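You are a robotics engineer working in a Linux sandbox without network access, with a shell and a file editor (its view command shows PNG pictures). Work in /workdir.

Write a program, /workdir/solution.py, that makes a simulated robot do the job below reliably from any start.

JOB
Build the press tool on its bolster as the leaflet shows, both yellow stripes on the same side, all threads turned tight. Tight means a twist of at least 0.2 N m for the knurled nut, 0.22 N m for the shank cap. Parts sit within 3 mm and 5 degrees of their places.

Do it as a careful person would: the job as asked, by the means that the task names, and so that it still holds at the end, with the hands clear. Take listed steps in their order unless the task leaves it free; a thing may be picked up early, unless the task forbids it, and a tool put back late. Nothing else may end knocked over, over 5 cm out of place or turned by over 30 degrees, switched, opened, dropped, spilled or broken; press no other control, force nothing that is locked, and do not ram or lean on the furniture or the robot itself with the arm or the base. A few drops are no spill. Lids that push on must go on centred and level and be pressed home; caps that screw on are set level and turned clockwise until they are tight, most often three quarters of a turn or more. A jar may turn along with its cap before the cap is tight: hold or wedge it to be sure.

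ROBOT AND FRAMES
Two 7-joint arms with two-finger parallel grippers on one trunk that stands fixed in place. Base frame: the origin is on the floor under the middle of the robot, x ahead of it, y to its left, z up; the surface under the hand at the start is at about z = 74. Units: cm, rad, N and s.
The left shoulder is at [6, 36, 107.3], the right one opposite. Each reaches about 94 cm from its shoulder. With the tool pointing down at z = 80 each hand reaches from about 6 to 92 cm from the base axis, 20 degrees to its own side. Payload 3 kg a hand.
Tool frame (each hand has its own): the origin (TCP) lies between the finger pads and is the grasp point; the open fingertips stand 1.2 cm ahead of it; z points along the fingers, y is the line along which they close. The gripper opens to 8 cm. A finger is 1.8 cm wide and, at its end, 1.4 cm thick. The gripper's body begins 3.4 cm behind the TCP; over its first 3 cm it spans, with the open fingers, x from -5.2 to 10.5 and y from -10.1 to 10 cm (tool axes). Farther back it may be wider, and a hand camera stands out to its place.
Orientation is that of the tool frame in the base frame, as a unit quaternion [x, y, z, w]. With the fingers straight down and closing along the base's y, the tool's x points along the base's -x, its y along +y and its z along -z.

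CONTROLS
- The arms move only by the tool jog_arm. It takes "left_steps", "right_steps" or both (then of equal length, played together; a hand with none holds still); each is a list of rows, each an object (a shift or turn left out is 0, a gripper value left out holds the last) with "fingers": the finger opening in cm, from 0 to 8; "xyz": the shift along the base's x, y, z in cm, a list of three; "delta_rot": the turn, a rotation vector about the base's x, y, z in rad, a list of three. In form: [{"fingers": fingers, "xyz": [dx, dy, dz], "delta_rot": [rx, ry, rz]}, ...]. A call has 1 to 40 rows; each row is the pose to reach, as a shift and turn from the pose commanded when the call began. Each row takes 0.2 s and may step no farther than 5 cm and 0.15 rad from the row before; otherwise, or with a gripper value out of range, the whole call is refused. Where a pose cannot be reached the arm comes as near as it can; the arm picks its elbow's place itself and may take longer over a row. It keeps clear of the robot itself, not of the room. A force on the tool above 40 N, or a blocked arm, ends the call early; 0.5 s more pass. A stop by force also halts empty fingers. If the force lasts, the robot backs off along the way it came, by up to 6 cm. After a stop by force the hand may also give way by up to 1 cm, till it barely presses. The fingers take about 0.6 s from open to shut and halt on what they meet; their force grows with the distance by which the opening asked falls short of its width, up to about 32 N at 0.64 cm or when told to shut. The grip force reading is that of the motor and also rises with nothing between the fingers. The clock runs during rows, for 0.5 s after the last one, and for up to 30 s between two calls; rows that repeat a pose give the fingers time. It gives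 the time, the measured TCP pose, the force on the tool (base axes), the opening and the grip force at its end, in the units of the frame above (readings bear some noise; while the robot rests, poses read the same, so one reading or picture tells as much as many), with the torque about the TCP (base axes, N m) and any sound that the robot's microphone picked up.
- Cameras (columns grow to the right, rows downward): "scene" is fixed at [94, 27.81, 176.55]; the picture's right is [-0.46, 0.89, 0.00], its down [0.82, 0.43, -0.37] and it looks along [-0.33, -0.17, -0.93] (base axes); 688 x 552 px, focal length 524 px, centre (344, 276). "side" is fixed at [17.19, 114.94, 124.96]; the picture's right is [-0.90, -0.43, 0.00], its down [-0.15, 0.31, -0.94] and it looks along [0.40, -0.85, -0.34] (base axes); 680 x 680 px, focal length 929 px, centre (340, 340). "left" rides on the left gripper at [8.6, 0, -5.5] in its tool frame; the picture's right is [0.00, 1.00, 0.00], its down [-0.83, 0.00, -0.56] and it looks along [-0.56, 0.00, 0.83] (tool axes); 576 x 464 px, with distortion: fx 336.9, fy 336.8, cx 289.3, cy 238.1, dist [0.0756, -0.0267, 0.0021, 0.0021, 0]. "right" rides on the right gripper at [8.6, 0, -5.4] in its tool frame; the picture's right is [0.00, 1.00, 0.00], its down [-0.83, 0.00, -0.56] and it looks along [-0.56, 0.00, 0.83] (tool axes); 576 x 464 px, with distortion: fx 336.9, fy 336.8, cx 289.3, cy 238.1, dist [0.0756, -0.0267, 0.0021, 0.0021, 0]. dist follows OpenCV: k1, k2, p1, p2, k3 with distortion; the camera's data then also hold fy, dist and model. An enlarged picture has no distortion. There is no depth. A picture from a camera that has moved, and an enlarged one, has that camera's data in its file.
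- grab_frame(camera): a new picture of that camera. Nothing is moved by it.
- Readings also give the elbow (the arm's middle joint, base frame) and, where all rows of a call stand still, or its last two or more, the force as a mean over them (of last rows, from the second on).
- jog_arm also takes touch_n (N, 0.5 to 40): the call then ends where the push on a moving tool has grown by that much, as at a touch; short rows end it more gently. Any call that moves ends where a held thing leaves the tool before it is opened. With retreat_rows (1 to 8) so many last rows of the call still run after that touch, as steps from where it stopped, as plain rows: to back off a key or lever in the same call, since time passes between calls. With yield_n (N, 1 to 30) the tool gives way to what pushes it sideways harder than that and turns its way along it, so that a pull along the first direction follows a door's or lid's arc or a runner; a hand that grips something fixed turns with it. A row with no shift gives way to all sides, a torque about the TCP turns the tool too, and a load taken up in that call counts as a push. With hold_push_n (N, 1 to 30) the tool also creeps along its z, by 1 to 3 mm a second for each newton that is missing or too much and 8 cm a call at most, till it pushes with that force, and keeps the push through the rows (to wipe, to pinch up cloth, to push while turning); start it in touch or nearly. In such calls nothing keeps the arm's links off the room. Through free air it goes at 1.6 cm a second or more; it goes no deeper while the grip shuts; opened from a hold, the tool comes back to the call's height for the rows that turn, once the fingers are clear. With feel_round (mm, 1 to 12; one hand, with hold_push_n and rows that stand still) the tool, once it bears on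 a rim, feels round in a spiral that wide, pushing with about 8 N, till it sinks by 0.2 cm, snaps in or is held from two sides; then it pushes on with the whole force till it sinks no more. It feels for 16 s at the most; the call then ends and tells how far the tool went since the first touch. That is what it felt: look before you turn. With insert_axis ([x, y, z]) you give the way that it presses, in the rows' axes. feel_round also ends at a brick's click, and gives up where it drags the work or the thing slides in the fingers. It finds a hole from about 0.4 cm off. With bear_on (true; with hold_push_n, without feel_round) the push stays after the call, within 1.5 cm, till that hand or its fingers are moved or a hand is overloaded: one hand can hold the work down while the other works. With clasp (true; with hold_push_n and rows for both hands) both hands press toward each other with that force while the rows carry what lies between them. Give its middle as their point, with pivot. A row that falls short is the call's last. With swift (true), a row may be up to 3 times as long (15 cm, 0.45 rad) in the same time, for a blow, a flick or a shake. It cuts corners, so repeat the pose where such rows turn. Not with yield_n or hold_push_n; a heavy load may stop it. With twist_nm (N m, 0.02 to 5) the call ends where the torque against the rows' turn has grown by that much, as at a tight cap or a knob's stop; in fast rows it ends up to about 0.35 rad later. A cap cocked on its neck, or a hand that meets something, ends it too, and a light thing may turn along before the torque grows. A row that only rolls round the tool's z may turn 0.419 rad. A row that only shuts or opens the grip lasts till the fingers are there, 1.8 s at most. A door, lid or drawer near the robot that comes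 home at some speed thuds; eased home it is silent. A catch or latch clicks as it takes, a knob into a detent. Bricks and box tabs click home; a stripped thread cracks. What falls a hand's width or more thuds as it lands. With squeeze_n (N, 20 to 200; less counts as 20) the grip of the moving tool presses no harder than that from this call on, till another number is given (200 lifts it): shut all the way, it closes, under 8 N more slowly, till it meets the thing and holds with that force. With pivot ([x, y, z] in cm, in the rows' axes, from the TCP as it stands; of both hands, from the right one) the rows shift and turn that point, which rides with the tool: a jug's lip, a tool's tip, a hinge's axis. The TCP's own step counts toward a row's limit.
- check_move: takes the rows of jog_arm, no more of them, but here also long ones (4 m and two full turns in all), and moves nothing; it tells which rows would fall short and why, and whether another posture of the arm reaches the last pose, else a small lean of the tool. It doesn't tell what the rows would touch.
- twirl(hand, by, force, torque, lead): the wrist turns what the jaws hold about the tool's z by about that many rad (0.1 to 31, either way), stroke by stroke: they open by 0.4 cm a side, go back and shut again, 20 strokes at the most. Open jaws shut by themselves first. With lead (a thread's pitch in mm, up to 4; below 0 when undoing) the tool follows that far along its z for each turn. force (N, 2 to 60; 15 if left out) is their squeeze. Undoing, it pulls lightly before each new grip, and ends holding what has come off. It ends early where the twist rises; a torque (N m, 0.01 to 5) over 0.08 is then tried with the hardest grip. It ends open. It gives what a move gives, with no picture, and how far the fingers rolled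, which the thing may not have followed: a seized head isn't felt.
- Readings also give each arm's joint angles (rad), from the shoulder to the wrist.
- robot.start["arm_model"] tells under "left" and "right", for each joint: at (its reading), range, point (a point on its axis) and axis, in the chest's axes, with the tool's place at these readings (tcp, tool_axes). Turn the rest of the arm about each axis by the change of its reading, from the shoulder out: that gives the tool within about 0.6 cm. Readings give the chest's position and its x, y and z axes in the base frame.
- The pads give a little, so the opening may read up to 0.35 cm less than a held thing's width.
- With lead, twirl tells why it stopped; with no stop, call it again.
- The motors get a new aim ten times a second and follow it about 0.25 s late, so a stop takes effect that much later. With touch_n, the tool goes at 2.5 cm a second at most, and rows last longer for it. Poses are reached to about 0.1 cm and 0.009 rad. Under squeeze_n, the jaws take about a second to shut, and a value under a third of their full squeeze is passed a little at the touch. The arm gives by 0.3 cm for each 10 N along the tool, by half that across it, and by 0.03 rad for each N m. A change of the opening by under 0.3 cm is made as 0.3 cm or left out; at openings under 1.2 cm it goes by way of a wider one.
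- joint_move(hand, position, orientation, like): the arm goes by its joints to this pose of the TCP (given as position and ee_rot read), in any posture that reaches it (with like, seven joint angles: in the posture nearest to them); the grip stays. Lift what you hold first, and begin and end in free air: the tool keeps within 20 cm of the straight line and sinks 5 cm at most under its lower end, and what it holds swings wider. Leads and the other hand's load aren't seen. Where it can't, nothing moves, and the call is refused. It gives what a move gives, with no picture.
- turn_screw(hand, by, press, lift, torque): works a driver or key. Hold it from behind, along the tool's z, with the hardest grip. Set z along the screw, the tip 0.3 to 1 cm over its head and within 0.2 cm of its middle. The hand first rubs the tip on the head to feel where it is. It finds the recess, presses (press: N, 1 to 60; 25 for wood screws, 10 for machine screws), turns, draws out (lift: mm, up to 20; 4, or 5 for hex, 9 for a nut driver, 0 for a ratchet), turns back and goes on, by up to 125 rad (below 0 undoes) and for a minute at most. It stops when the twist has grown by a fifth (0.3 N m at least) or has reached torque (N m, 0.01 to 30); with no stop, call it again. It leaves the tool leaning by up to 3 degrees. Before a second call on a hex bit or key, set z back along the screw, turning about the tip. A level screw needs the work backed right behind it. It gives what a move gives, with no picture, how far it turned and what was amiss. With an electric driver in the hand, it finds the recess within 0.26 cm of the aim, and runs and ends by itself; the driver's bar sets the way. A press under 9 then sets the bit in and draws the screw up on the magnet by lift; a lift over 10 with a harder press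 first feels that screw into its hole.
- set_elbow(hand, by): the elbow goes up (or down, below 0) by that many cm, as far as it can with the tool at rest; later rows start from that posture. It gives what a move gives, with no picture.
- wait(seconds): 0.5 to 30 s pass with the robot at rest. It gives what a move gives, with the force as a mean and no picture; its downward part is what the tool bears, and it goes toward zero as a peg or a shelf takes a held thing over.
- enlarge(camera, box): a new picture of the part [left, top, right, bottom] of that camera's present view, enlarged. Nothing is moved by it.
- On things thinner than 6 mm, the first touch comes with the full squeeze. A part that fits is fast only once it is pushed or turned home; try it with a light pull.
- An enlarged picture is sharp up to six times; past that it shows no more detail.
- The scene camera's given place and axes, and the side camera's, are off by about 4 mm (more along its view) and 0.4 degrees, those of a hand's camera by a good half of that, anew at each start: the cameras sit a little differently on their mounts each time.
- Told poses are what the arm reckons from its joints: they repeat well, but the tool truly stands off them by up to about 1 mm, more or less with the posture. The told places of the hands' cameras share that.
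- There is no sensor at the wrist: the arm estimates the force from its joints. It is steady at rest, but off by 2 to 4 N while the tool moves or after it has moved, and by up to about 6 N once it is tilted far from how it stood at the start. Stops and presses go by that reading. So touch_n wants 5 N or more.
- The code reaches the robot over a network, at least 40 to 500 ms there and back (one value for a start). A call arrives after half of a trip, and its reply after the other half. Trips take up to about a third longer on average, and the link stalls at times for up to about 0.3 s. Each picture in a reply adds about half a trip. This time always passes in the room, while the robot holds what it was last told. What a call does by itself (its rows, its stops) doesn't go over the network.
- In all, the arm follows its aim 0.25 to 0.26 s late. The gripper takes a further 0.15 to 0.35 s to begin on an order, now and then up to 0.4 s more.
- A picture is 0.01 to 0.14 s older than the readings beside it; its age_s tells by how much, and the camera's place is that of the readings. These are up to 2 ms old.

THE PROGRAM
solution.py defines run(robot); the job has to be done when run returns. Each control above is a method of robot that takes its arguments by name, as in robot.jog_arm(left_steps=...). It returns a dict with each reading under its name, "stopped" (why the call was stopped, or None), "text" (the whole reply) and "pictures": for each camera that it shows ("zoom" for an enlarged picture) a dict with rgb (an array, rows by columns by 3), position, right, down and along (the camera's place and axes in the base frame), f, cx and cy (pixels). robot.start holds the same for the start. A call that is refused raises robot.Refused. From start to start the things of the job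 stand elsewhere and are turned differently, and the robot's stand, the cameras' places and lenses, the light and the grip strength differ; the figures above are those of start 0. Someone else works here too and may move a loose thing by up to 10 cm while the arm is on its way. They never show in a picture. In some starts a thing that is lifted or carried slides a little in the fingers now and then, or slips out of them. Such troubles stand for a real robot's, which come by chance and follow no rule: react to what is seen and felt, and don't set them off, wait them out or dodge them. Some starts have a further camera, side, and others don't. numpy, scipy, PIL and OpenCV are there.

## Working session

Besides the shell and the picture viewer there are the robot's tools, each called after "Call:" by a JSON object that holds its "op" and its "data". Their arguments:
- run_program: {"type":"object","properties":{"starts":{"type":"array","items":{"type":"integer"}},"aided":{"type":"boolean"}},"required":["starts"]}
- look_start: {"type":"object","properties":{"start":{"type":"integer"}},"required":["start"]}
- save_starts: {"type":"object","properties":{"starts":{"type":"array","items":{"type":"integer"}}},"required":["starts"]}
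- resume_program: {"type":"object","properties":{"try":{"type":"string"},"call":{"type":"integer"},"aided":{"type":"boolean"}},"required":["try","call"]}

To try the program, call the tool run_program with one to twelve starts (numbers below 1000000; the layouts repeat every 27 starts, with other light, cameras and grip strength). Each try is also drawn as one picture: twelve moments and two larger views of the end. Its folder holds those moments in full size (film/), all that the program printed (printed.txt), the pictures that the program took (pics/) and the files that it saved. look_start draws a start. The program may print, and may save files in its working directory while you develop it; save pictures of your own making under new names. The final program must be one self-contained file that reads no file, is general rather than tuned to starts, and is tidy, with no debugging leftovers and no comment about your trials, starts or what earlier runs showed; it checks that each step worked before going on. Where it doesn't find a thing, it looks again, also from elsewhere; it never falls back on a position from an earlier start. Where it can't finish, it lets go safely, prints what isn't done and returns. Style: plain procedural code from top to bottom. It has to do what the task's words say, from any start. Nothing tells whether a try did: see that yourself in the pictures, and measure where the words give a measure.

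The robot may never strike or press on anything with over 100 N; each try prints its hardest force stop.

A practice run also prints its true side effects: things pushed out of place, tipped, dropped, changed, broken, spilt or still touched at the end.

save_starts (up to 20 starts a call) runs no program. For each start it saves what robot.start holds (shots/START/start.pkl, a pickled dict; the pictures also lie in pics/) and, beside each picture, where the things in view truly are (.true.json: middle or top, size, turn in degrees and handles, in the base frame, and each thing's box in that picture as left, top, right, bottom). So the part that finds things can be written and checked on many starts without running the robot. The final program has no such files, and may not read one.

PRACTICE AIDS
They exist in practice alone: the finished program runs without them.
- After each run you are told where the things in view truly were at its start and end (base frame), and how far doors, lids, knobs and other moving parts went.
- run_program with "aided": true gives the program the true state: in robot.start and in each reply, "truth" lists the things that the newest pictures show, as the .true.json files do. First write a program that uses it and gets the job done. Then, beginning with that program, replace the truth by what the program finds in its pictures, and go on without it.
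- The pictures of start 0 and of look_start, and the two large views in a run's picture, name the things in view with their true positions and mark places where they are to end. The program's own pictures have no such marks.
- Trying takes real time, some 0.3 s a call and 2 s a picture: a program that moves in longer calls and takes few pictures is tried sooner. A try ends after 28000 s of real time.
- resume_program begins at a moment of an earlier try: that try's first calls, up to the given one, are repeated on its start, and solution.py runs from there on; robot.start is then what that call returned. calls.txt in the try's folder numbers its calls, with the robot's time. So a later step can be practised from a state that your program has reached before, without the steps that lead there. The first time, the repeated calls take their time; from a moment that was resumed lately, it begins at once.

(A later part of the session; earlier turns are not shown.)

View /workdir/v/a.jpg

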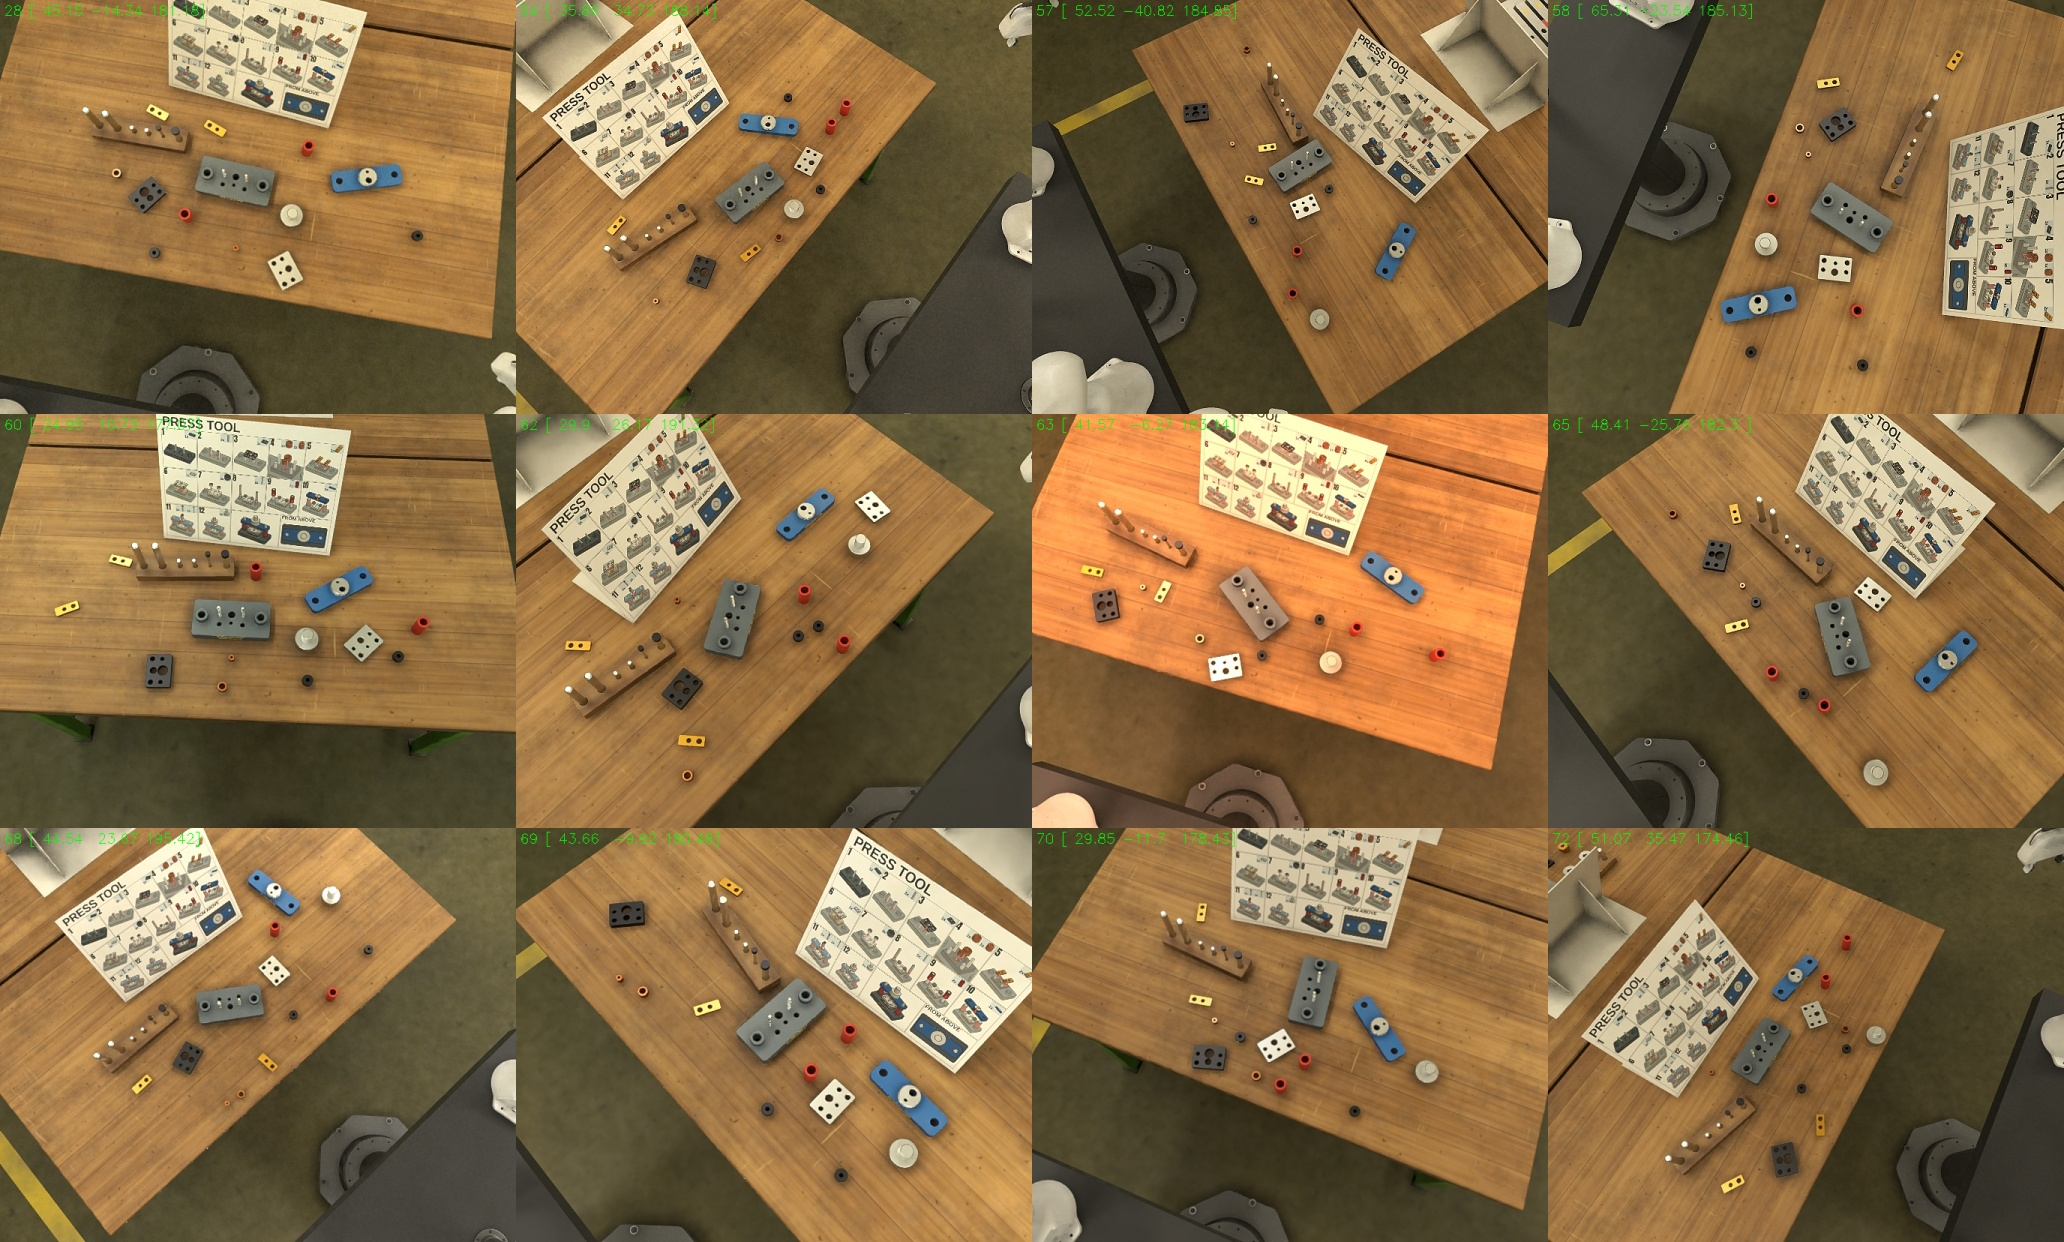

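```bash
cd /workdir && ls && wc -l src/*.py && cat src/1_shapes.py src/2_fit.py
```

```text
__pycache__
build.py
dbg.py
dev.py
dm_left0.pkl
e1.py
e2.py
e3.py
ex.py
finger.pkl
geo.py
geo1.py
geo2.py
geo3.py
geo4.py
geo5.py
geo6.py
lib.py
mont.py
mounts.pkl
nut.pkl
pics
runq.sh
runs
shots
solution.py
src
src_bak1
st.pkl
start0
state_a.pkl
state_a2.pkl
state_b.pkl
state_c.pkl
state_p10.pkl
state_p11.pkl
state_p12.pkl
state_p13.pkl
state_p14.pkl
state_p15.pkl
state_p16.pkl
state_p17.pkl
state_p9.pkl
state_s10.pkl
state_s11.pkl
state_s12.pkl
state_s13.pkl
state_s14.pkl
state_s15.pkl
state_s17.pkl
state_s9.pkl
t_col.py
t_held.py
t_nut.py
t_plan.py
v
vis0.py
  216 src/1_shapes.py
  167 src/2_fit.py
  118 src/3_arm.py
   46 src/4_look.py
    5 src/5_survey.py
  177 src/6_plan.py
  297 src/7_handle.py
   51 src/8_job.py
 1077 total
"""Builds the press tool on its bolster, step by step as the leaflet shows.

Lengths are in cm and angles in rad. A pose is a 4 x 4 matrix in the robot's base frame; the
frame of a part has its origin in the middle of the part's underside.
"""
from types import SimpleNamespace

import cv2
import numpy as np
from numpy.linalg import inv, norm
from scipy import ndimage
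from scipy.spatial.transform import Rotation


# ---------------------------------------------------------------- poses

def turn(vector):
    return Rotation.from_rotvec(vector).as_matrix()


def frame(position=(0, 0, 0), rotation=None):
    pose = np.eye(4)
    pose[:3, 3] = position
    if rotation is not None:
        pose[:3, :3] = rotation
    return pose


def level(x, y, z, yaw=0.0):
    return frame((x, y, z), turn((0, 0, yaw)))


def nudge(change):
    return frame(change[:3], turn(change[3:]))


def shifted(pose, shift):
    return frame(shift) @ pose


def raised(pose, height):
    return shifted(pose, (0, 0, height))


def carry(pose, points):
    return np.asarray(points, float) @ pose[:3, :3].T + pose[:3, 3]


def turn_between(a, b):
    """The rotation vector, in base axes, that takes pose a to pose b."""
    return Rotation.from_matrix(b[:3, :3] @ a[:3, :3].T).as_rotvec()


def yaw_of(pose):
    return np.arctan2(pose[1, 0], pose[0, 0])


def wrap(angle):
    return (angle + np.pi) % (2 * np.pi) - np.pi


def grid(*axes):
    return np.stack(np.meshgrid(*axes, indexing="ij"), -1).reshape(-1, len(axes))


def span(half, step):
    count = int(round(half / step))
    return np.arange(-count, count + 1) * step


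# ---------------------------------------------------------------- the parts

def rod(radius, foot, top, chamfer, x=0.0, y=0.0):
    return "rod", x, y, radius, radius, radius, foot, top, chamfer


def bore(radius, foot, top, chamfer, x=0.0, y=0.0):
    return "bore", x, y, radius, radius, radius, foot, top, chamfer


def slab(length, width, corner, foot, top, chamfer, x=0.0, y=0.0):
    return "slab", x, y, length / 2, width / 2, corner, foot, top, chamfer


SIDES = (-1, 1)
PILLAR_X, PIN_X, STUD_Y, DOWEL_Y, THICK_Y, THIN_Y = 6.8, 2.7, 0.6, -1.6, 0.9, -1.2


def pin_bores(top, chamfer, xs=(-PIN_X, PIN_X)):
    return [bore(radius, 0, top, chamfer, x, y) for x in xs for radius, y in ((0.435, STUD_Y), (0.515, DOWEL_Y))]


def punch_bores(thick, thin, top, chamfer):
    return [bore(thick, 0, top, chamfer, 0, THICK_Y), bore(thin, 0, top, chamfer, 0, THIN_Y)]


SHAPES = {
    "bolster": [slab(18, 9, 0.8, 0, 2.4, 0.08)] + punch_bores(0.78, 0.38, 2.4, 0.1) + [
        piece for s in SIDES for piece in (
            rod(1.5, 2.3, 3.8, 0.1, s * PILLAR_X), bore(0.795, 0.8, 3.8, 0.155, s * PILLAR_X),
            rod(0.4, 2.275, 7.0, 0.125, s * PIN_X, STUD_Y), bore(0.5, 0.8, 2.4, 0.1, s * PIN_X, DOWEL_Y))],
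    "rack": [slab(24, 5.5, 0.3, 0, 2.8, 0.08)],
    "dowel": [rod(0.5, 0, 4.6, 0.15)],
    "die plate": [slab(7.6, 5.6, 0.3, 0, 1.4, 0.06)] + pin_bores(1.4, 0.09) + punch_bores(1.12, 0.72, 1.4, 0.06),
    "large button": [rod(1.1, 0, 1.4, 0.1), bore(0.71, 0, 1.4, 0.03)],
    "small button": [rod(0.7, 0, 1.4, 0.1), bore(0.31, 0, 1.4, 0.03)],
    "guide": [slab(2.2, 5.6, 0.3, 0, 0.8, 0.06)] + pin_bores(0.8, 0.11, xs=(0,)),
    "stripper": [slab(7.6, 5.6, 0.3, 0, 1.0, 0.06)] + pin_bores(1.0, 0.13) + punch_bores(0.74, 0.34, 1.0, 0.13),
    "nut": [rod(0.95, 0, 0.5, 0.02), rod(1.235, 0.32, 1.6, 0.09), bore(0.43, 0, 1.6, 0.065)],
    "pillar": [rod(0.8, 0, 11.4, 0.25)],
    "spring": [rod(1.4, 0, 5.0, 0.12), bore(0.845, 0, 5.0, 0.12)],
    "punch plate": [slab(17.2, 5.2, 1.0, 0, 1.6, 0.1), rod(2.2, 1.44, 2.8, 0.16)] + punch_bores(0.71, 0.31, 2.8, 0.13)
    + [bore(0.82, 0, 1.6, 0.0, s * PILLAR_X) for s in SIDES],
    "thick punch": [rod(0.7, 0, 6.9, 0.08), rod(0.95, 6.76, 7.8, 0.05)],
    "thin punch": [rod(0.3, 0, 6.9, 0.08), rod(0.6, 6.76, 7.8, 0.05)],
    "cap": [rod(2.7, 0, 2.6, 0.12), rod(1.25, 2.45, 5.4, 0.15)],
}
ROUND = {kind for kind, shape in SHAPES.items() if shape[0][0] == "rod"}
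HEIGHT = {kind: max(piece[7] for piece in shape) for kind, shape in SHAPES.items()}
RADIUS = {kind: max(piece[3] if kind in ROUND else np.hypot(piece[3], piece[4]) for piece in shape)
          for kind, shape in SHAPES.items()}


def build_on(kind, at):
    """Makes a part that sits at this place on the bolster a piece of the bolster's shape."""
    for form, x, y, half_x, half_y, corner, foot, top, chamfer in SHAPES[kind]:
        SHAPES["bolster"].append((form, x + at[0], y + at[1], half_x, half_y, corner, foot + at[2], top + at[2], chamfer))
    HEIGHT["bolster"] = max(HEIGHT["bolster"], at[2] + HEIGHT[kind])


def outside_outline(piece, points):
    """How far the points lie outside the piece's outline as seen from above (below 0: inside)."""
    _, x, y, half_x, half_y, corner = piece[:6]
    dx = np.abs(points[..., 0] - x) - half_x + corner
    dy = np.abs(points[..., 1] - y) - half_y + corner
    return np.hypot(np.maximum(dx, 0), np.maximum(dy, 0)) + np.minimum(np.maximum(dx, dy), 0) - corner


def depth_inside(shape, points):
    """How far the points lie inside the shape (below 0: outside)."""
    solid = np.full(points.shape[:-1], np.inf)
    hollow = solid.copy()
    for piece in shape:
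        foot, top, chamfer = piece[6:]
        side = outside_outline(piece, points)
        end = np.maximum(foot - points[..., 2], points[..., 2] - top)
        if piece[0] == "bore":
            hollow = np.minimum(hollow, np.maximum(side - np.clip(end + chamfer, 0, chamfer), end - 0.1))
        else:
            solid = np.minimum(solid, np.maximum(np.maximum(side, end), (side + end + chamfer) * 0.707))
    return -np.maximum(solid, -hollow)


def lines(segments, spacing):
    """Points along straight segments, and the segments' directions there."""
    points, directions = [], []
    for a, b in np.asarray(segments, float):
        count = max(3, int(norm(b - a) / spacing))
        points.append(np.linspace(a, b, count))
        directions.append(np.tile((b - a) / norm(b - a), (count, 1)))
    return np.vstack(points), np.vstack(directions)


def rim(piece, grow, z):
    """Points and directions of the edge that runs round a piece at the height z."""
    kind, x, y, half_x, half_y, corner = piece[:6]
    if kind == "slab":
        a, b = half_x - corner, half_y - corner
        segments = [[(x - a, y + s * (half_y + grow), z), (x + a, y + s * (half_y + grow), z)] for s in SIDES]
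        segments += [[(x + s * (half_x + grow), y - b, z), (x + s * (half_x + grow), y + b, z)] for s in SIDES]
        return lines(segments, 0.25 + half_x / 40)
    angle = np.linspace(0, 2 * np.pi, int(20 + 14 * half_x), endpoint=False)
    cos, sin, zero = np.cos(angle), np.sin(angle), np.zeros(len(angle))
    return np.c_[x + (half_x + grow) * cos, y + (half_x + grow) * sin, zero + z], np.c_[-sin, cos, zero]


def edges_of(shape, eye):
    """All edges of a shape, with the outlines that its rods show toward the eye."""
    found = []
    for piece in shape:
        kind, x, y, radius, _, _, foot, top, chamfer = piece
        if kind == "bore":
            levels = {(chamfer, top), (0, top - chamfer)}
        else:
            levels = {(-chamfer, top), (0, top - chamfer), (0, foot + chamfer)}
        found += [rim(piece, grow, z) for grow, z in sorted(levels)]
        if kind == "rod":
            facing = np.arctan2(eye[1] - y, eye[0] - x)
            spread = np.arccos(min(1.0, radius / (np.hypot(eye[0] - x, eye[1] - y) + 1e-9)))
            flanks = [(x + radius * np.cos(facing + s * spread), y + radius * np.sin(facing + s * spread))
                      for s in SIDES]
            found.append(lines([[(*at, foot + chamfer + 0.1), (*at, top - chamfer - 0.1)] for at in flanks], 0.2))
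    return np.vstack([part[0] for part in found]), np.vstack([part[1] for part in found])


def face_points(kind):
    """Points on the upper faces of a part, clear of its edges."""
    found = []
    for piece in SHAPES[kind]:
        if piece[0] != "bore":
            _, x, y, half_x, half_y, _, _, top, _ = piece
            points = grid(x + np.linspace(-half_x, half_x, 15), y + np.linspace(-half_y, half_y, 15), [top - 0.3])
            on_face = (depth_inside(SHAPES[kind], points) > 0.12) & (depth_inside(SHAPES[kind], points + (0, 0, 0.4)) < 0)
            found.append(points[on_face] + (0, 0, 0.3))
    return np.vstack(found)


# The leaflet's steps: each part, and its place in the bolster's frame.
STEPS = (
    [("dowel", (s * PIN_X, DOWEL_Y, 0.8)) for s in SIDES]
    + [("die plate", (0, 0, 2.4)), ("large button", (0, THICK_Y, 2.4)), ("small button", (0, THIN_Y, 2.4))]
    + [("guide", (s * PIN_X, 0, 3.8)) for s in SIDES] + [("stripper", (0, 0, 4.6))]
    + [("nut", (s * PIN_X, STUD_Y, 5.6)) for s in SIDES]
    + [("pillar", (s * PILLAR_X, 0, 0.8)) for s in SIDES] + [("spring", (s * PILLAR_X, 0, 3.8)) for s in SIDES]
    + [("punch plate", (0, 0, 8.8)), ("thick punch", (0, THICK_Y, 4.8)), ("thin punch", (0, THIN_Y, 4.8))]
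    + [("cap", (0, 0, 10.5))])


# ---------------------------------------------------------------- fitting shapes to pictures

RAY_STEPS = np.r_[0.04, 0.08, 0.14, 0.22, np.arange(0.35, 4, 0.2), np.arange(4, 14, 0.35)]


def as_view(picture, correction=np.eye(4)):
    """An enlarged picture with its camera's corrected pose."""
    axes = Rotation.from_matrix(np.c_[picture["right"], picture["down"], picture["along"]]).as_matrix()
    rgb = np.asarray(picture["rgb"])
    return SimpleNamespace(
        rgb=rgb, camera=frame(picture["position"], axes) @ correction, f=picture["f"],
        centre=np.array([picture["cx"] - 0.5, picture["cy"] - 0.5]), size=np.array(rgb.shape[1::-1]),
        tones=cv2.GaussianBlur(20 * np.sqrt(rgb.astype(np.float32) + 8), (0, 0), 0.8))


def project(view, points):
    local = (points - view.camera[:3, 3]) @ view.camera[:3, :3]
    return local[..., :2] / np.maximum(local[..., 2:], 0.1) * view.f + view.centre


def in_picture(view, pixels, border=4):
    return ((pixels > border) & (pixels < view.size - 1 - border)).all(-1)


def pixels_per_cm(view, point):
    return view.f / norm(point - view.camera[:3, 3])


def sample(image, pixels):
    pixels = pixels.astype(np.float32)
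    return cv2.remap(image, pixels[..., 0], pixels[..., 1], cv2.INTER_LINEAR, borderMode=cv2.BORDER_REPLICATE)


def hidden(shape, points, eye):
    """Which points the shape hides from the eye, all given in the shape's frame."""
    rays = (eye - points) / norm(eye - points, axis=1, keepdims=True)
    marched = points[:, None] + rays[:, None] * RAY_STEPS[:, None]
    low = np.min([(p[1] - p[3], p[2] - p[4], p[6]) for p in shape], 0)
    high = np.max([(p[1] + p[3], p[2] + p[4], p[7]) for p in shape], 0)
    near = ((marched > low) & (marched < high)).all(-1)
    blocked = np.zeros(near.shape, bool)
    blocked[near] = depth_inside(shape, marched[near]) > 0.008
    return blocked.any(1)


def visible_edges(shape, pose, view, others=()):
    """The shape's edges (in its own frame) that nothing hides. others holds (shape, pose) pairs."""
    points, directions = edges_of(shape, carry(inv(pose), view.camera[:3, 3]))
    for other, other_pose in [(shape, pose), *others]:
        into = inv(other_pose)
        seen = ~hidden(other, carry(into @ pose, points), carry(into, view.camera[:3, 3]))
        points, directions = points[seen], directions[seen]
    return points, directions


def project_edges(view, pose, edges):
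    """The pixels of edge points, and the edges' normals in the picture."""
    pixels = project(view, carry(pose, edges[0]))
    along = project(view, carry(pose, edges[0] + 0.01 * edges[1])) - pixels
    along /= norm(along, axis=1, keepdims=True) + 1e-12
    return pixels, along[:, ::-1] * (1, -1)


def strength_of(gradient):
    return np.clip((gradient - 1.5) / (gradient + 3), 0, 1)


def snap(view, pixels, normals, reach):
    """For each point, the offset along its normal to a clear edge nearby, and that edge's strength."""
    steps = np.arange(-int(reach) - 3, int(reach) + 4)
    across = pixels[:, None] + normals[:, None] * steps[:, None]
    along = normals[:, None, ::-1] * (1, -1)
    profile = sum(sample(view.tones, across + along * t) for t in range(-2, 3)) / 5
    gradient = norm(profile[:, 2:] - profile[:, :-2], axis=2) / 2
    before, here, after = gradient[:, :-2], gradient[:, 1:-1], gradient[:, 2:]
    peak = (here >= before) & (here > after)
    offset = steps[2:-2] + peak * 0.5 * (before - after) / np.minimum(before - 2 * here + after, -1e-6)
    strength = peak * strength_of(here) * in_picture(view, pixels)[:, None]
    best = np.arange(len(pixels)), (strength * np.exp(-0.5 * (offset / (0.6 * reach)) ** 2)).argmax(1)
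    return offset[best], strength[best]


def settle(sights, pose, axes, slack, first_reach=0.15):
    """Draws a pose onto the pictures' edges. sights holds (view, edges) pairs; slack tells how far
    the pose may be off along and about the given axes. Gives the pose and how well the edges bear it out."""
    sights = [(view, edges) for view, edges in sights if len(edges[0])]
    change, seen, borne = np.zeros(6), 0, 0.0
    local, stiffness = inv(axes) @ pose, np.diag(1 / np.square(slack))
    for reach in first_reach * np.array([1, 1, 0.6, 0.6, 0.35, 0.35, 0.2, 0.2, 0.2]):
        pose = axes @ nudge(change) @ local
        hessian, pull, seen, borne = stiffness.copy(), -stiffness @ change, 0, 0.0
        probes = [axes @ nudge(change + 1e-5 * unit) @ local for unit in np.eye(6)]
        for view, edges in sights:
            pixels, normals = project_edges(view, pose, edges)
            reach_px = max(2.0, reach * pixels_per_cm(view, pose[:3, 3]))
            offset, strength = snap(view, pixels, normals, reach_px)
            weight = 0.4 * strength / (1 + (offset / (0.5 * reach_px)) ** 2) / (1 + (reach_px / 6) ** 2)
            slope = np.stack([((project(view, carry(probe, edges[0])) - pixels) * normals).sum(1) / 1e-5
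                              for probe in probes], 1)
            hessian += slope.T @ (slope * weight[:, None])
            pull += slope.T @ (weight * offset)
            seen += in_picture(view, pixels).sum()
            borne += (np.minimum(2 * strength, 1) * np.exp(-0.5 * (offset / max(1.2, 0.5 * reach_px)) ** 2)).sum()
        change = change + np.linalg.solve(hessian, pull)
    return axes @ nudge(change) @ local, borne / max(seen, 25)


def edge_maps(view, blur):
    """For each of eight directions, how clearly the picture shows an edge across it within blur pixels."""
    dx, dy = cv2.Sobel(view.tones, cv2.CV_32F, 1, 0) / 8, cv2.Sobel(view.tones, cv2.CV_32F, 0, 1) / 8
    a = cv2.blur((dx * dx - dy * dy).sum(2), (3, 3))
    b = cv2.blur((2 * dx * dy).sum(2), (3, 3))
    size = 2 * int(np.ceil(blur)) + 1
    disc = cv2.getStructuringElement(cv2.MORPH_ELLIPSE, (size, size))
    maps = []
    for angle in np.arange(8) * np.pi / 4:
        aligned = np.float32(np.cos(angle)) * a + np.float32(np.sin(angle)) * b
        across = np.maximum(aligned - 0.6 * np.hypot(a, b), 0) / 0.4
        maps.append(cv2.blur(cv2.dilate(strength_of(np.sqrt(across)), disc), (size, size)))
    return np.pad(np.array(maps), ((0, 0), (1, 1), (1, 1)), constant_values=0.1)


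def score_shifts(view, maps, pose, edges, shifts):
    """How well the picture's edge maps bear out the edges, for each shift of the pose."""
    if len(edges[0]) == 0:
        return np.zeros(len(shifts))
    keep = np.linspace(0, len(edges[0]) - 1, min(len(edges[0]), 240)).astype(int)
    _, normals = project_edges(view, pose, (edges[0][keep], edges[1][keep]))
    sector = np.rint(np.arctan2(normals[:, 1], normals[:, 0]) / np.pi * 8).astype(int) % 8
    pixels = project(view, carry(pose, edges[0][keep]) + shifts[:, None])
    pixels = np.clip(np.rint(pixels).astype(int) + 1, 0, view.size + 1)
    return maps[sector, pixels[..., 1], pixels[..., 0]].mean(1)


def search(view, tries, shifts, step):
    """Tries each (pose, edges) pair at each shift, and gives the poses with their scores, best first."""
    maps = edge_maps(view, 0.5 * step * pixels_per_cm(view, tries[0][0][:3, 3]))
    results = []
    for pose, edges in tries:
        scores = score_shifts(view, maps, pose, edges, shifts)
        results.append((scores.max(), shifted(pose, shifts[scores.argmax()])))
    return sorted(results, key=lambda result: -result[0])


def fit_standing(kind, pose, views, doubt, yaw_doubt, others=(), z_slack=0.1):
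    """Finds an upright part within doubt of the pose and within yaw_doubt of its yaw."""
    shape = SHAPES[kind]
    yaw_doubt = 0 if kind in ROUND else yaw_doubt
    step = max(0.06, doubt / 16, yaw_doubt * RADIUS[kind] / 30)
    tries = [pose @ level(0, 0, 0, yaw) for yaw in span(yaw_doubt, 1.5 * step / RADIUS[kind])]
    if yaw_doubt < 0.3:
        edges = visible_edges(shape, pose, views[0], others)
        tries = [(turned, edges) for turned in tries]
    else:
        tries = [(turned, visible_edges(shape, turned, views[0], others)) for turned in tries]
    results = search(views[0], tries, grid(span(doubt, step), span(doubt, step), [0]), step)
    seeds = [results[0][1]] + [found for _, found in results if abs(wrap(yaw_of(found) - yaw_of(results[0][1]))) > 1][:1]
    slack = np.array([1, 1, z_slack, 0.003, 0.003, 1e-5 if kind in ROUND else 0.1])
    fits = []
    for found in seeds:
        for reach in (2 * step, 0.1):
            sights = [(view, visible_edges(shape, found, view, others)) for view in views]
            found, support = settle(sights, found, frame(found[:3, 3]), slack, reach)
        fits.append((found, support))
    return max(fits, key=lambda fit: fit[1])
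```

```bash
cd /workdir && cat src/3_arm.py src/4_look.py src/5_survey.py src/6_plan.py
```

```text
# ---------------------------------------------------------------- the arms

HANDS = ("left", "right")
SIDE_OF = {"left": 1, "right": -1}
POINT_DOWN = np.diag([-1.0, 1.0, -1.0])
ROLL_MIDDLE = 0.785

rig = SimpleNamespace(robot=None, readings=None, shoulder={}, mount={}, correction={}, lens={}, load=None)


class Trouble(Exception):
    """A step did not work."""


def check(condition, trouble):
    if not condition:
        raise Trouble(trouble)


def order(control, **arguments):
    reply = getattr(rig.robot, control)(**arguments)
    _CALLS[0] += 1  #D
    if "left_position" in reply:
        rig.readings = reply
    return reply


def reading(hand, name):
    return np.array(rig.readings[f"{hand}_{name}"])


def tool_pose(hand):
    return frame(reading(hand, "position"), Rotation.from_quat(reading(hand, "ee_rot")).as_matrix())


def camera_pose(picture):
    axes = np.c_[picture["right"], picture["down"], picture["along"]]
    return frame(picture["position"], Rotation.from_matrix(axes).as_matrix())


def set_up(robot):
    rig.robot, rig.readings = robot, robot.start
    for hand in HANDS:
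        rig.shoulder[hand] = np.add(robot.start["chest position"], robot.start["arm_model"][hand]["point"][0])
        rig.lens[hand] = robot.start["pictures"][hand]
        rig.mount[hand] = inv(tool_pose(hand)) @ camera_pose(rig.lens[hand])
        rig.correction[hand] = np.eye(4)
    rig.lens["scene"] = robot.start["pictures"]["scene"]
    rig.correction["scene"] = np.eye(4)


def hand_pose(position, yaw, tilt=0.0):
    """A tool pose. The camera is on the side opposite to the yaw; tilt swings the fingers away from it."""
    return frame(position, turn((0, 0, yaw)) @ turn((0, -tilt, 0)) @ POINT_DOWN)


def bearing(hand, position):
    """The direction in which a place lies from the hand's shoulder."""
    return np.arctan2(position[1] - rig.shoulder[hand][1], position[0] - rig.shoulder[hand][0])


def lean_and_yaw(hand, pose):
    """Splits the tool's orientation into a lean and a yaw, counted the way the wrist can roll."""
    axis = np.cross((0, 0, -1), pose[:3, 2])
    lean = axis / (norm(axis) + 1e-12) * np.arctan2(norm(axis), -pose[2, 2])
    middle = bearing(hand, pose[:3, 3]) - SIDE_OF[hand] * ROLL_MIDDLE
    return lean, middle + wrap(yaw_of(turn(-lean) @ pose[:3, :3] @ POINT_DOWN) - middle)


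def path_between(hand, start, goal, stride):
    (lean_a, yaw_a), (lean_b, yaw_b) = lean_and_yaw(hand, start), lean_and_yaw(hand, goal)
    swing = np.hypot(norm(lean_b - lean_a), yaw_b - yaw_a)
    count = int(max(1, np.ceil(norm(goal[:3, 3] - start[:3, 3]) / stride), np.ceil(swing / 0.13)))
    return [frame(start[:3, 3] + share * (goal[:3, 3] - start[:3, 3]),
                  turn(lean_a + share * (lean_b - lean_a)) @ turn((0, 0, yaw_a + share * (yaw_b - yaw_a))) @ POINT_DOWN)
            for share in np.arange(1, count + 1) / count]


def move(hand, *goals, stride=4.0, fingers=None, **options):
    """Takes the tool through the goals in straight lines. Gives why it was stopped, or None."""
    path = [tool_pose(hand)]
    for goal in goals:
        path += path_between(hand, path[-1], goal, stride)
    start = path.pop(0)
    while path:
        rows = []
        while path and len(rows) < 40 and norm(turn_between(start, path[0])) < 2.9:
            pose = path.pop(0)
            rows.append({"xyz": (pose[:3, 3] - start[:3, 3]).tolist(), "delta_rot": turn_between(start, pose).tolist()})
        if fingers is not None:
            rows[0]["fingers"] = float(fingers)
        stopped = jog(hand, rows, **options)
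        if stopped or miss(hand, pose) > 1.5:
            return stopped or "the arm fell short"
        start = tool_pose(hand)
    return None


def go(hand, *goals, **options):
    """A move that must not be stopped."""
    stopped = move(hand, *goals, **options)
    check(not stopped, stopped)


def miss(hand, goal):
    """How far the tool is from the goal; a rad counts as 10 cm."""
    pose = tool_pose(hand)
    return max(norm(goal[:3, 3] - pose[:3, 3]), 10 * norm(turn_between(pose, goal)))


def jog(hand, rows, **options):
    return order("jog_arm", **{f"{hand}_steps": rows}, **options)["stopped"]


def set_fingers(hand, opening):
    jog(hand, [{"fingers": float(opening)}])


# ---------------------------------------------------------------- looking

FINGER_EDGES = np.array([
    [[0.889, 0.940, -0.500], [0.882, 0.943, 0.850]], [[0.887, 1.435, -0.499], [0.886, 1.422, 0.851]],
    [[0.758, 0.101, 1.054], [0.773, 1.251, 1.068]], [[-0.866, 0.080, -0.544], [-0.873, 0.680, -0.557]],
    [[0.750, 0.800, -0.594], [-0.750, 0.798, -0.597]], [[-0.895, 0.849, -0.692], [-0.990, 1.388, -1.606]],
    [[0.920, 1.606, -0.691], [0.985, 2.282, -1.810]]])


def look(camera, point, radius):
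    """An enlarged view of what lies within the radius of the point."""
    lens = rig.lens[camera]
    pose = camera_pose(lens) if camera == "scene" else tool_pose(camera) @ rig.mount[camera]
    local = carry(inv(pose @ rig.correction[camera]), point)
    size = np.array(lens["rgb"].shape[1::-1])
    matrix = np.array([[lens["f"], 0, lens["cx"]], [0, lens.get("fy", lens["f"]), lens["cy"]], [0, 0, 1]])
    middle = cv2.projectPoints(local[None], np.zeros(3), np.zeros(3), matrix, lens.get("dist", np.zeros(5)))[0].ravel()
    half = size * np.clip(lens["f"] * radius / max(local[2], 1) / size[1], 1 / 12, 1 / 2)
    middle = np.clip(middle, half, size - half)
    picture = order("enlarge", camera=camera, box=np.rint(np.r_[middle - half, middle + half]).astype(int).tolist())
    view = as_view(picture["pictures"]["zoom"], rig.correction[camera])
    if camera != "scene":
        view.tool = view.camera @ inv(rig.mount[camera] @ rig.correction[camera])
    return view


def calibrate(hand):
    """Finds how the hand's camera truly sits, from where it sees the fingers."""
    sights = []
    for opening in (2.5, 8.0):
        set_fingers(hand, opening)
        order("wait", seconds=0.5)
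        half = reading(hand, "gripper_width") / 2
        for side in SIDES:
            view = look(hand, carry(tool_pose(hand), (0.3, side * (half + 1), 0)), 2.2)
            sights.append((view, lines((FINGER_EDGES + (0, half, 0)) * (1, side, 1), 0.08)))
    tool = view.tool
    shifts = grid(span(0.96, 0.08), span(0.8, 0.08), span(0.96, 0.08)) @ tool[:3, :3].T
    scores = sum(score_shifts(view, edge_maps(view, 6), tool, edges, shifts) for view, edges in sights)
    fingers = shifted(tool, shifts[scores.argmax()])
    for reach in (0.08, 0.04):
        fingers, support = settle(sights, fingers, fingers @ inv(tool) @ view.camera, [1, 1, 1, 0.004, 0.004, 0.004], reach)
    rig.correction[hand] = inv(rig.mount[hand]) @ inv(fingers) @ view.camera
    return support


# ---------------------------------------------------------------- finding the parts on the bench

bench = SimpleNamespace(height=74.0, things=[], bolster=None, hand=None)


# ---------------------------------------------------------------- planning grips

# For each kind: the TCP's height over the part's foot, and the widths at which the fingers can take it,
# by the turn of the tool against the part.
GRIPS = {
    "dowel": (4.0, {0: 1.0}), "die plate": (1.32, {0: 5.6, np.pi: 5.6}),
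    "large button": (1.8, {0: 2.2}), "small button": (1.8, {0: 1.4}),
    "guide": (1.3, {0: 5.6, np.pi: 5.6, np.pi / 2: 2.2, -np.pi / 2: 2.2}),
    "stripper": (1.3, {0: 5.6, np.pi: 5.6}), "nut": (1.5, {0: 2.45}), "pillar": (10.3, {0: 1.6}),
    "spring": (5.3, {0: 2.8}), "punch plate": (1.35, {0: 5.2, np.pi: 5.2}),
    "thick punch": (7.8, {0: 1.9}), "thin punch": (7.8, {0: 1.2}), "cap": (4.6, {0: 2.5}),
}
TILTS = np.radians([0, 6, -6, 12, -12, 18, -18, -24, -30])
YAWS = np.arange(36) * np.pi / 18
TIP, PAD_HALF = 1.2, 0.88
WRIST_BEHIND, WRIST_ASIDE, ARM_LENGTH = 20.7, 8.8, 71.94
PLAY = 0.6


def box_points(xs, ys, zs):
    """Points on the surface of a box."""
    points = grid(*[np.linspace(low, high, int(np.ceil((high - low) / step)) + 1)
                    for (low, high), step in ((xs, 0.6), (ys, 0.6), (zs, 1.5))])
    return points[((points == points.min(0)) | (points == points.max(0))).any(1)]


HAND_POINTS = np.vstack([
    box_points((-1.8, 1.8), (-10.1, 10.1), (-8.5, -3.4)), box_points((-2.9, 2.9), (-10.1, 10.1), (-10, -8.5)),
    box_points((-5.2, -1.8), (-1.8, 1.8), (-9, -4.5)), box_points((4.5, 7.3), (-1.0, 1.0), (-8.5, -7.0)),
    box_points((7.3, 10.6), (-1.7, 1.7), (-7.7, -4.5))])
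FINGER_POINTS = np.vstack([box_points((-0.9, 0.9), (0, 1.45), (-0.6, TIP)), box_points((-1.05, 1.05), (0.8, 2.7), (-3.4, -1.2))])


def wrist_of(hand, pose):
    """Where the middle of the wrist is when the tool has this pose."""
    hub = carry(pose, (0, 0, -WRIST_BEHIND))
    toward = rig.shoulder[hand] - hub
    toward -= pose[:3, 2] * (toward @ pose[:3, 2])
    return hub + WRIST_ASIDE * toward / norm(toward)


def strain(hand, pose):
    """How near the arm is to its limits in this pose; infinite if it is beyond them."""
    spare = ARM_LENGTH - norm(wrist_of(hand, pose) - rig.shoulder[hand])
    roll = abs(lean_and_yaw(hand, pose)[1] - bearing(hand, pose[:3, 3]) + SIDE_OF[hand] * ROLL_MIDDLE)
    if spare < 0.35 or roll > 2.7:
        return np.inf
    return 0.5 * max(0, 2.5 - spare) ** 2 + 4 * max(0, roll - 1.8) ** 2 + 0.03 * roll


def room_for(points, radii, things):
    """The least gap between spheres and the table or the things, taken as solid down to the table."""
    gap = (points[:, 2] - radii).min() - bench.height
    for thing in things:
        local = carry(inv(thing.pose), points)
        near = (local[:, 2] - radii < HEIGHT[thing.kind] + 2) & (norm(local[:, :2], axis=1) - radii < RADIUS[thing.kind] + 2)
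        for piece in SHAPES[thing.kind] if near.any() else ():
            if piece[0] != "bore":
                side, over = outside_outline(piece, local[near]), local[near, 2] - piece[7]
                distance = np.hypot(np.maximum(side, 0), np.maximum(over, 0)) + np.minimum(np.maximum(side, over), 0)
                gap = min(gap, (distance - radii[near]).min())
    return gap


def cost_of(hand, pose, opening, things):
    """How awkward and cramped the tool pose is; infinite if it is out of reach or meets something."""
    cost = strain(hand, pose) + strain(hand, raised(pose, 14)) / 4
    if cost == np.inf:
        return cost
    fingers = carry(pose, np.vstack([(FINGER_POINTS + (0, opening / 2, 0)) * (1, side, 1) for side in SIDES]))
    if room_for(fingers + (0, 0, 0.2), np.zeros(len(fingers)), things) < 0.2:
        return np.inf
    wrist = wrist_of(hand, pose)
    forearm = (rig.shoulder[hand] - wrist) / norm(rig.shoulder[hand] - wrist)
    links = np.vstack([carry(pose, [(0, 0, -z) for z in (14.5, 18, 22)]), wrist + np.outer([0, 5, 10], forearm)])
    points = np.vstack([fingers + (0, 0, 1.2), carry(pose, HAND_POINTS), links])
    gap = room_for(points, np.r_[np.zeros(len(points) - 6), 5.0, 5.5, 5.5, 6.0, 6.0, 6.0], things)
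    return cost + 3 * max(0, 1.2 - gap) ** 2 if gap > 0.2 else np.inf


def grips_of(kind, tilt):
    """The ways to hold a part with that tilt: the tool's pose in the part's frame, and the width."""
    height, widths = GRIPS[kind]
    if height < 2:
        height += TIP * (np.cos(tilt) - 1) + PAD_HALF * abs(np.sin(tilt))
    return [(hand_pose((0, 0, height), yaw, tilt), width) for yaw, width in widths.items()]


def best_turn(hand, kind, pose, grip, width, things):
    """The cheapest tool pose for a grip on a part, and its cost. A round part may be met from any side."""
    poses = [pose @ level(0, 0, 0, yaw) @ grip for yaw in (YAWS if kind in ROUND else [0])]
    costs = [cost_of(hand, tool, min(8, width + 2 * PLAY), things) for tool in poses]
    return min(costs), poses[int(np.argmin(costs))]


def plan_carry(kind, start, goal, things, hands=HANDS):
    """The best way for one hand to take a part from the start to the goal, or None."""
    best = None
    for tilt in TILTS:
        for hand in hands:
            for grip, width in grips_of(kind, tilt):
                cost = 12 * abs(tilt)
                if best and cost >= best.cost:
                    return best
                take_cost, take = best_turn(hand, kind, start, grip, width, things)
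                if take_cost < np.inf:
                    put_cost, put = best_turn(hand, kind, goal, grip, width, things)
                    cost += take_cost + put_cost
                    if cost < (best.cost if best else np.inf):
                        best = SimpleNamespace(hand=hand, width=width, take=take, put=put, goal=goal, cost=cost)
    return best


def free_spots(kind, things):
    """A few places on the table, well apart, where a part can be set down; the roomiest first."""
    spots = grid(np.arange(54, 75, 2.0), np.arange(-40, 41, 2.0), [bench.height])
    gaps = np.min([outside_outline(piece, carry(inv(thing.pose), spots)) - 0.3 * piece[7]
                   for thing in things for piece in SHAPES[thing.kind]], 0) - RADIUS[kind]
    merit = np.where(gaps > 0.8, np.minimum(gaps, 7) - 0.04 * np.abs(spots[:, 1]), -np.inf)
    chosen = []
    while len(chosen) < 8 and merit.max() > -np.inf:
        chosen.append(spots[merit.argmax()])
        merit[norm(spots - chosen[-1], axis=1) < 7] = -np.inf
    return chosen


def plan_stopover(kind, start, goal, things):
    """A carry to a free place on the table from which the part can go on to the goal, or None."""
    if not plan_carry(kind, start, start, things):
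        return None
    options = []
    for rank, spot in enumerate(free_spots(kind, bench.things)):
        for yaw in YAWS[:1] if kind in ROUND else YAWS[::4]:
            onward = plan_carry(kind, level(*spot, yaw), goal, things)
            there = onward and plan_carry(kind, start, level(*spot, yaw), things)
            if there:
                options.append((there.cost + 2 * onward.cost + 0.5 * rank, there))
        if options and rank >= 2:
            break
    return min(options, key=lambda option: option[0])[1] if options else None


def plan_press(kind, pose, things):
    """The hand and the tool pose at which the shut fingertips bear on the middle of a part's top."""
    options = []
    for tilt in TILTS:
        touch = hand_pose((0, 0, HEIGHT[kind]), 0, tilt) @ frame((-PAD_HALF * np.sign(tilt), 0, -TIP))
        for hand in HANDS:
            for yaw in YAWS:
                tool = pose @ level(0, 0, 0, yaw) @ touch
                options.append((cost_of(hand, tool, 0, things) + 12 * abs(tilt) + (hand != bench.hand), hand, tool))
        cost, hand, tool = min(options, key=lambda option: option[0])
        if cost < 12 * abs(tilt) + 2:
            break
    check(cost < np.inf, f"no hand can press on the {kind}")
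    return hand, tool


def plan_strokes(kind, pose, things):
    """The hand, its first pose and the clockwise stroke with which a threaded part is best turned."""
    options = []
    for tilt in TILTS:
        grip, width = grips_of(kind, tilt)[0]
        for hand in HANDS:
            tools = [pose @ level(0, 0, 0, yaw) @ grip for yaw in YAWS]
            costs = np.array([cost_of(hand, tool, width + 2 * PLAY, things) for tool in tools])
            for count in (17, 13, 10, 7, 5):
                worst = np.max([np.roll(costs, shift) for shift in range(count + 1)], 0)
                cost = worst.min() + 12 * abs(tilt) + 30 / count + (hand != bench.hand)
                options.append((cost, hand, tools[worst.argmin()], count * YAWS[1]))
        cost, hand, tool, stroke = min(options, key=lambda option: option[0])
        if cost < 12 * abs(tilt) + 4:
            break
    check(cost < np.inf, f"no hand can turn the {kind}")
    return hand, tool, stroke
```

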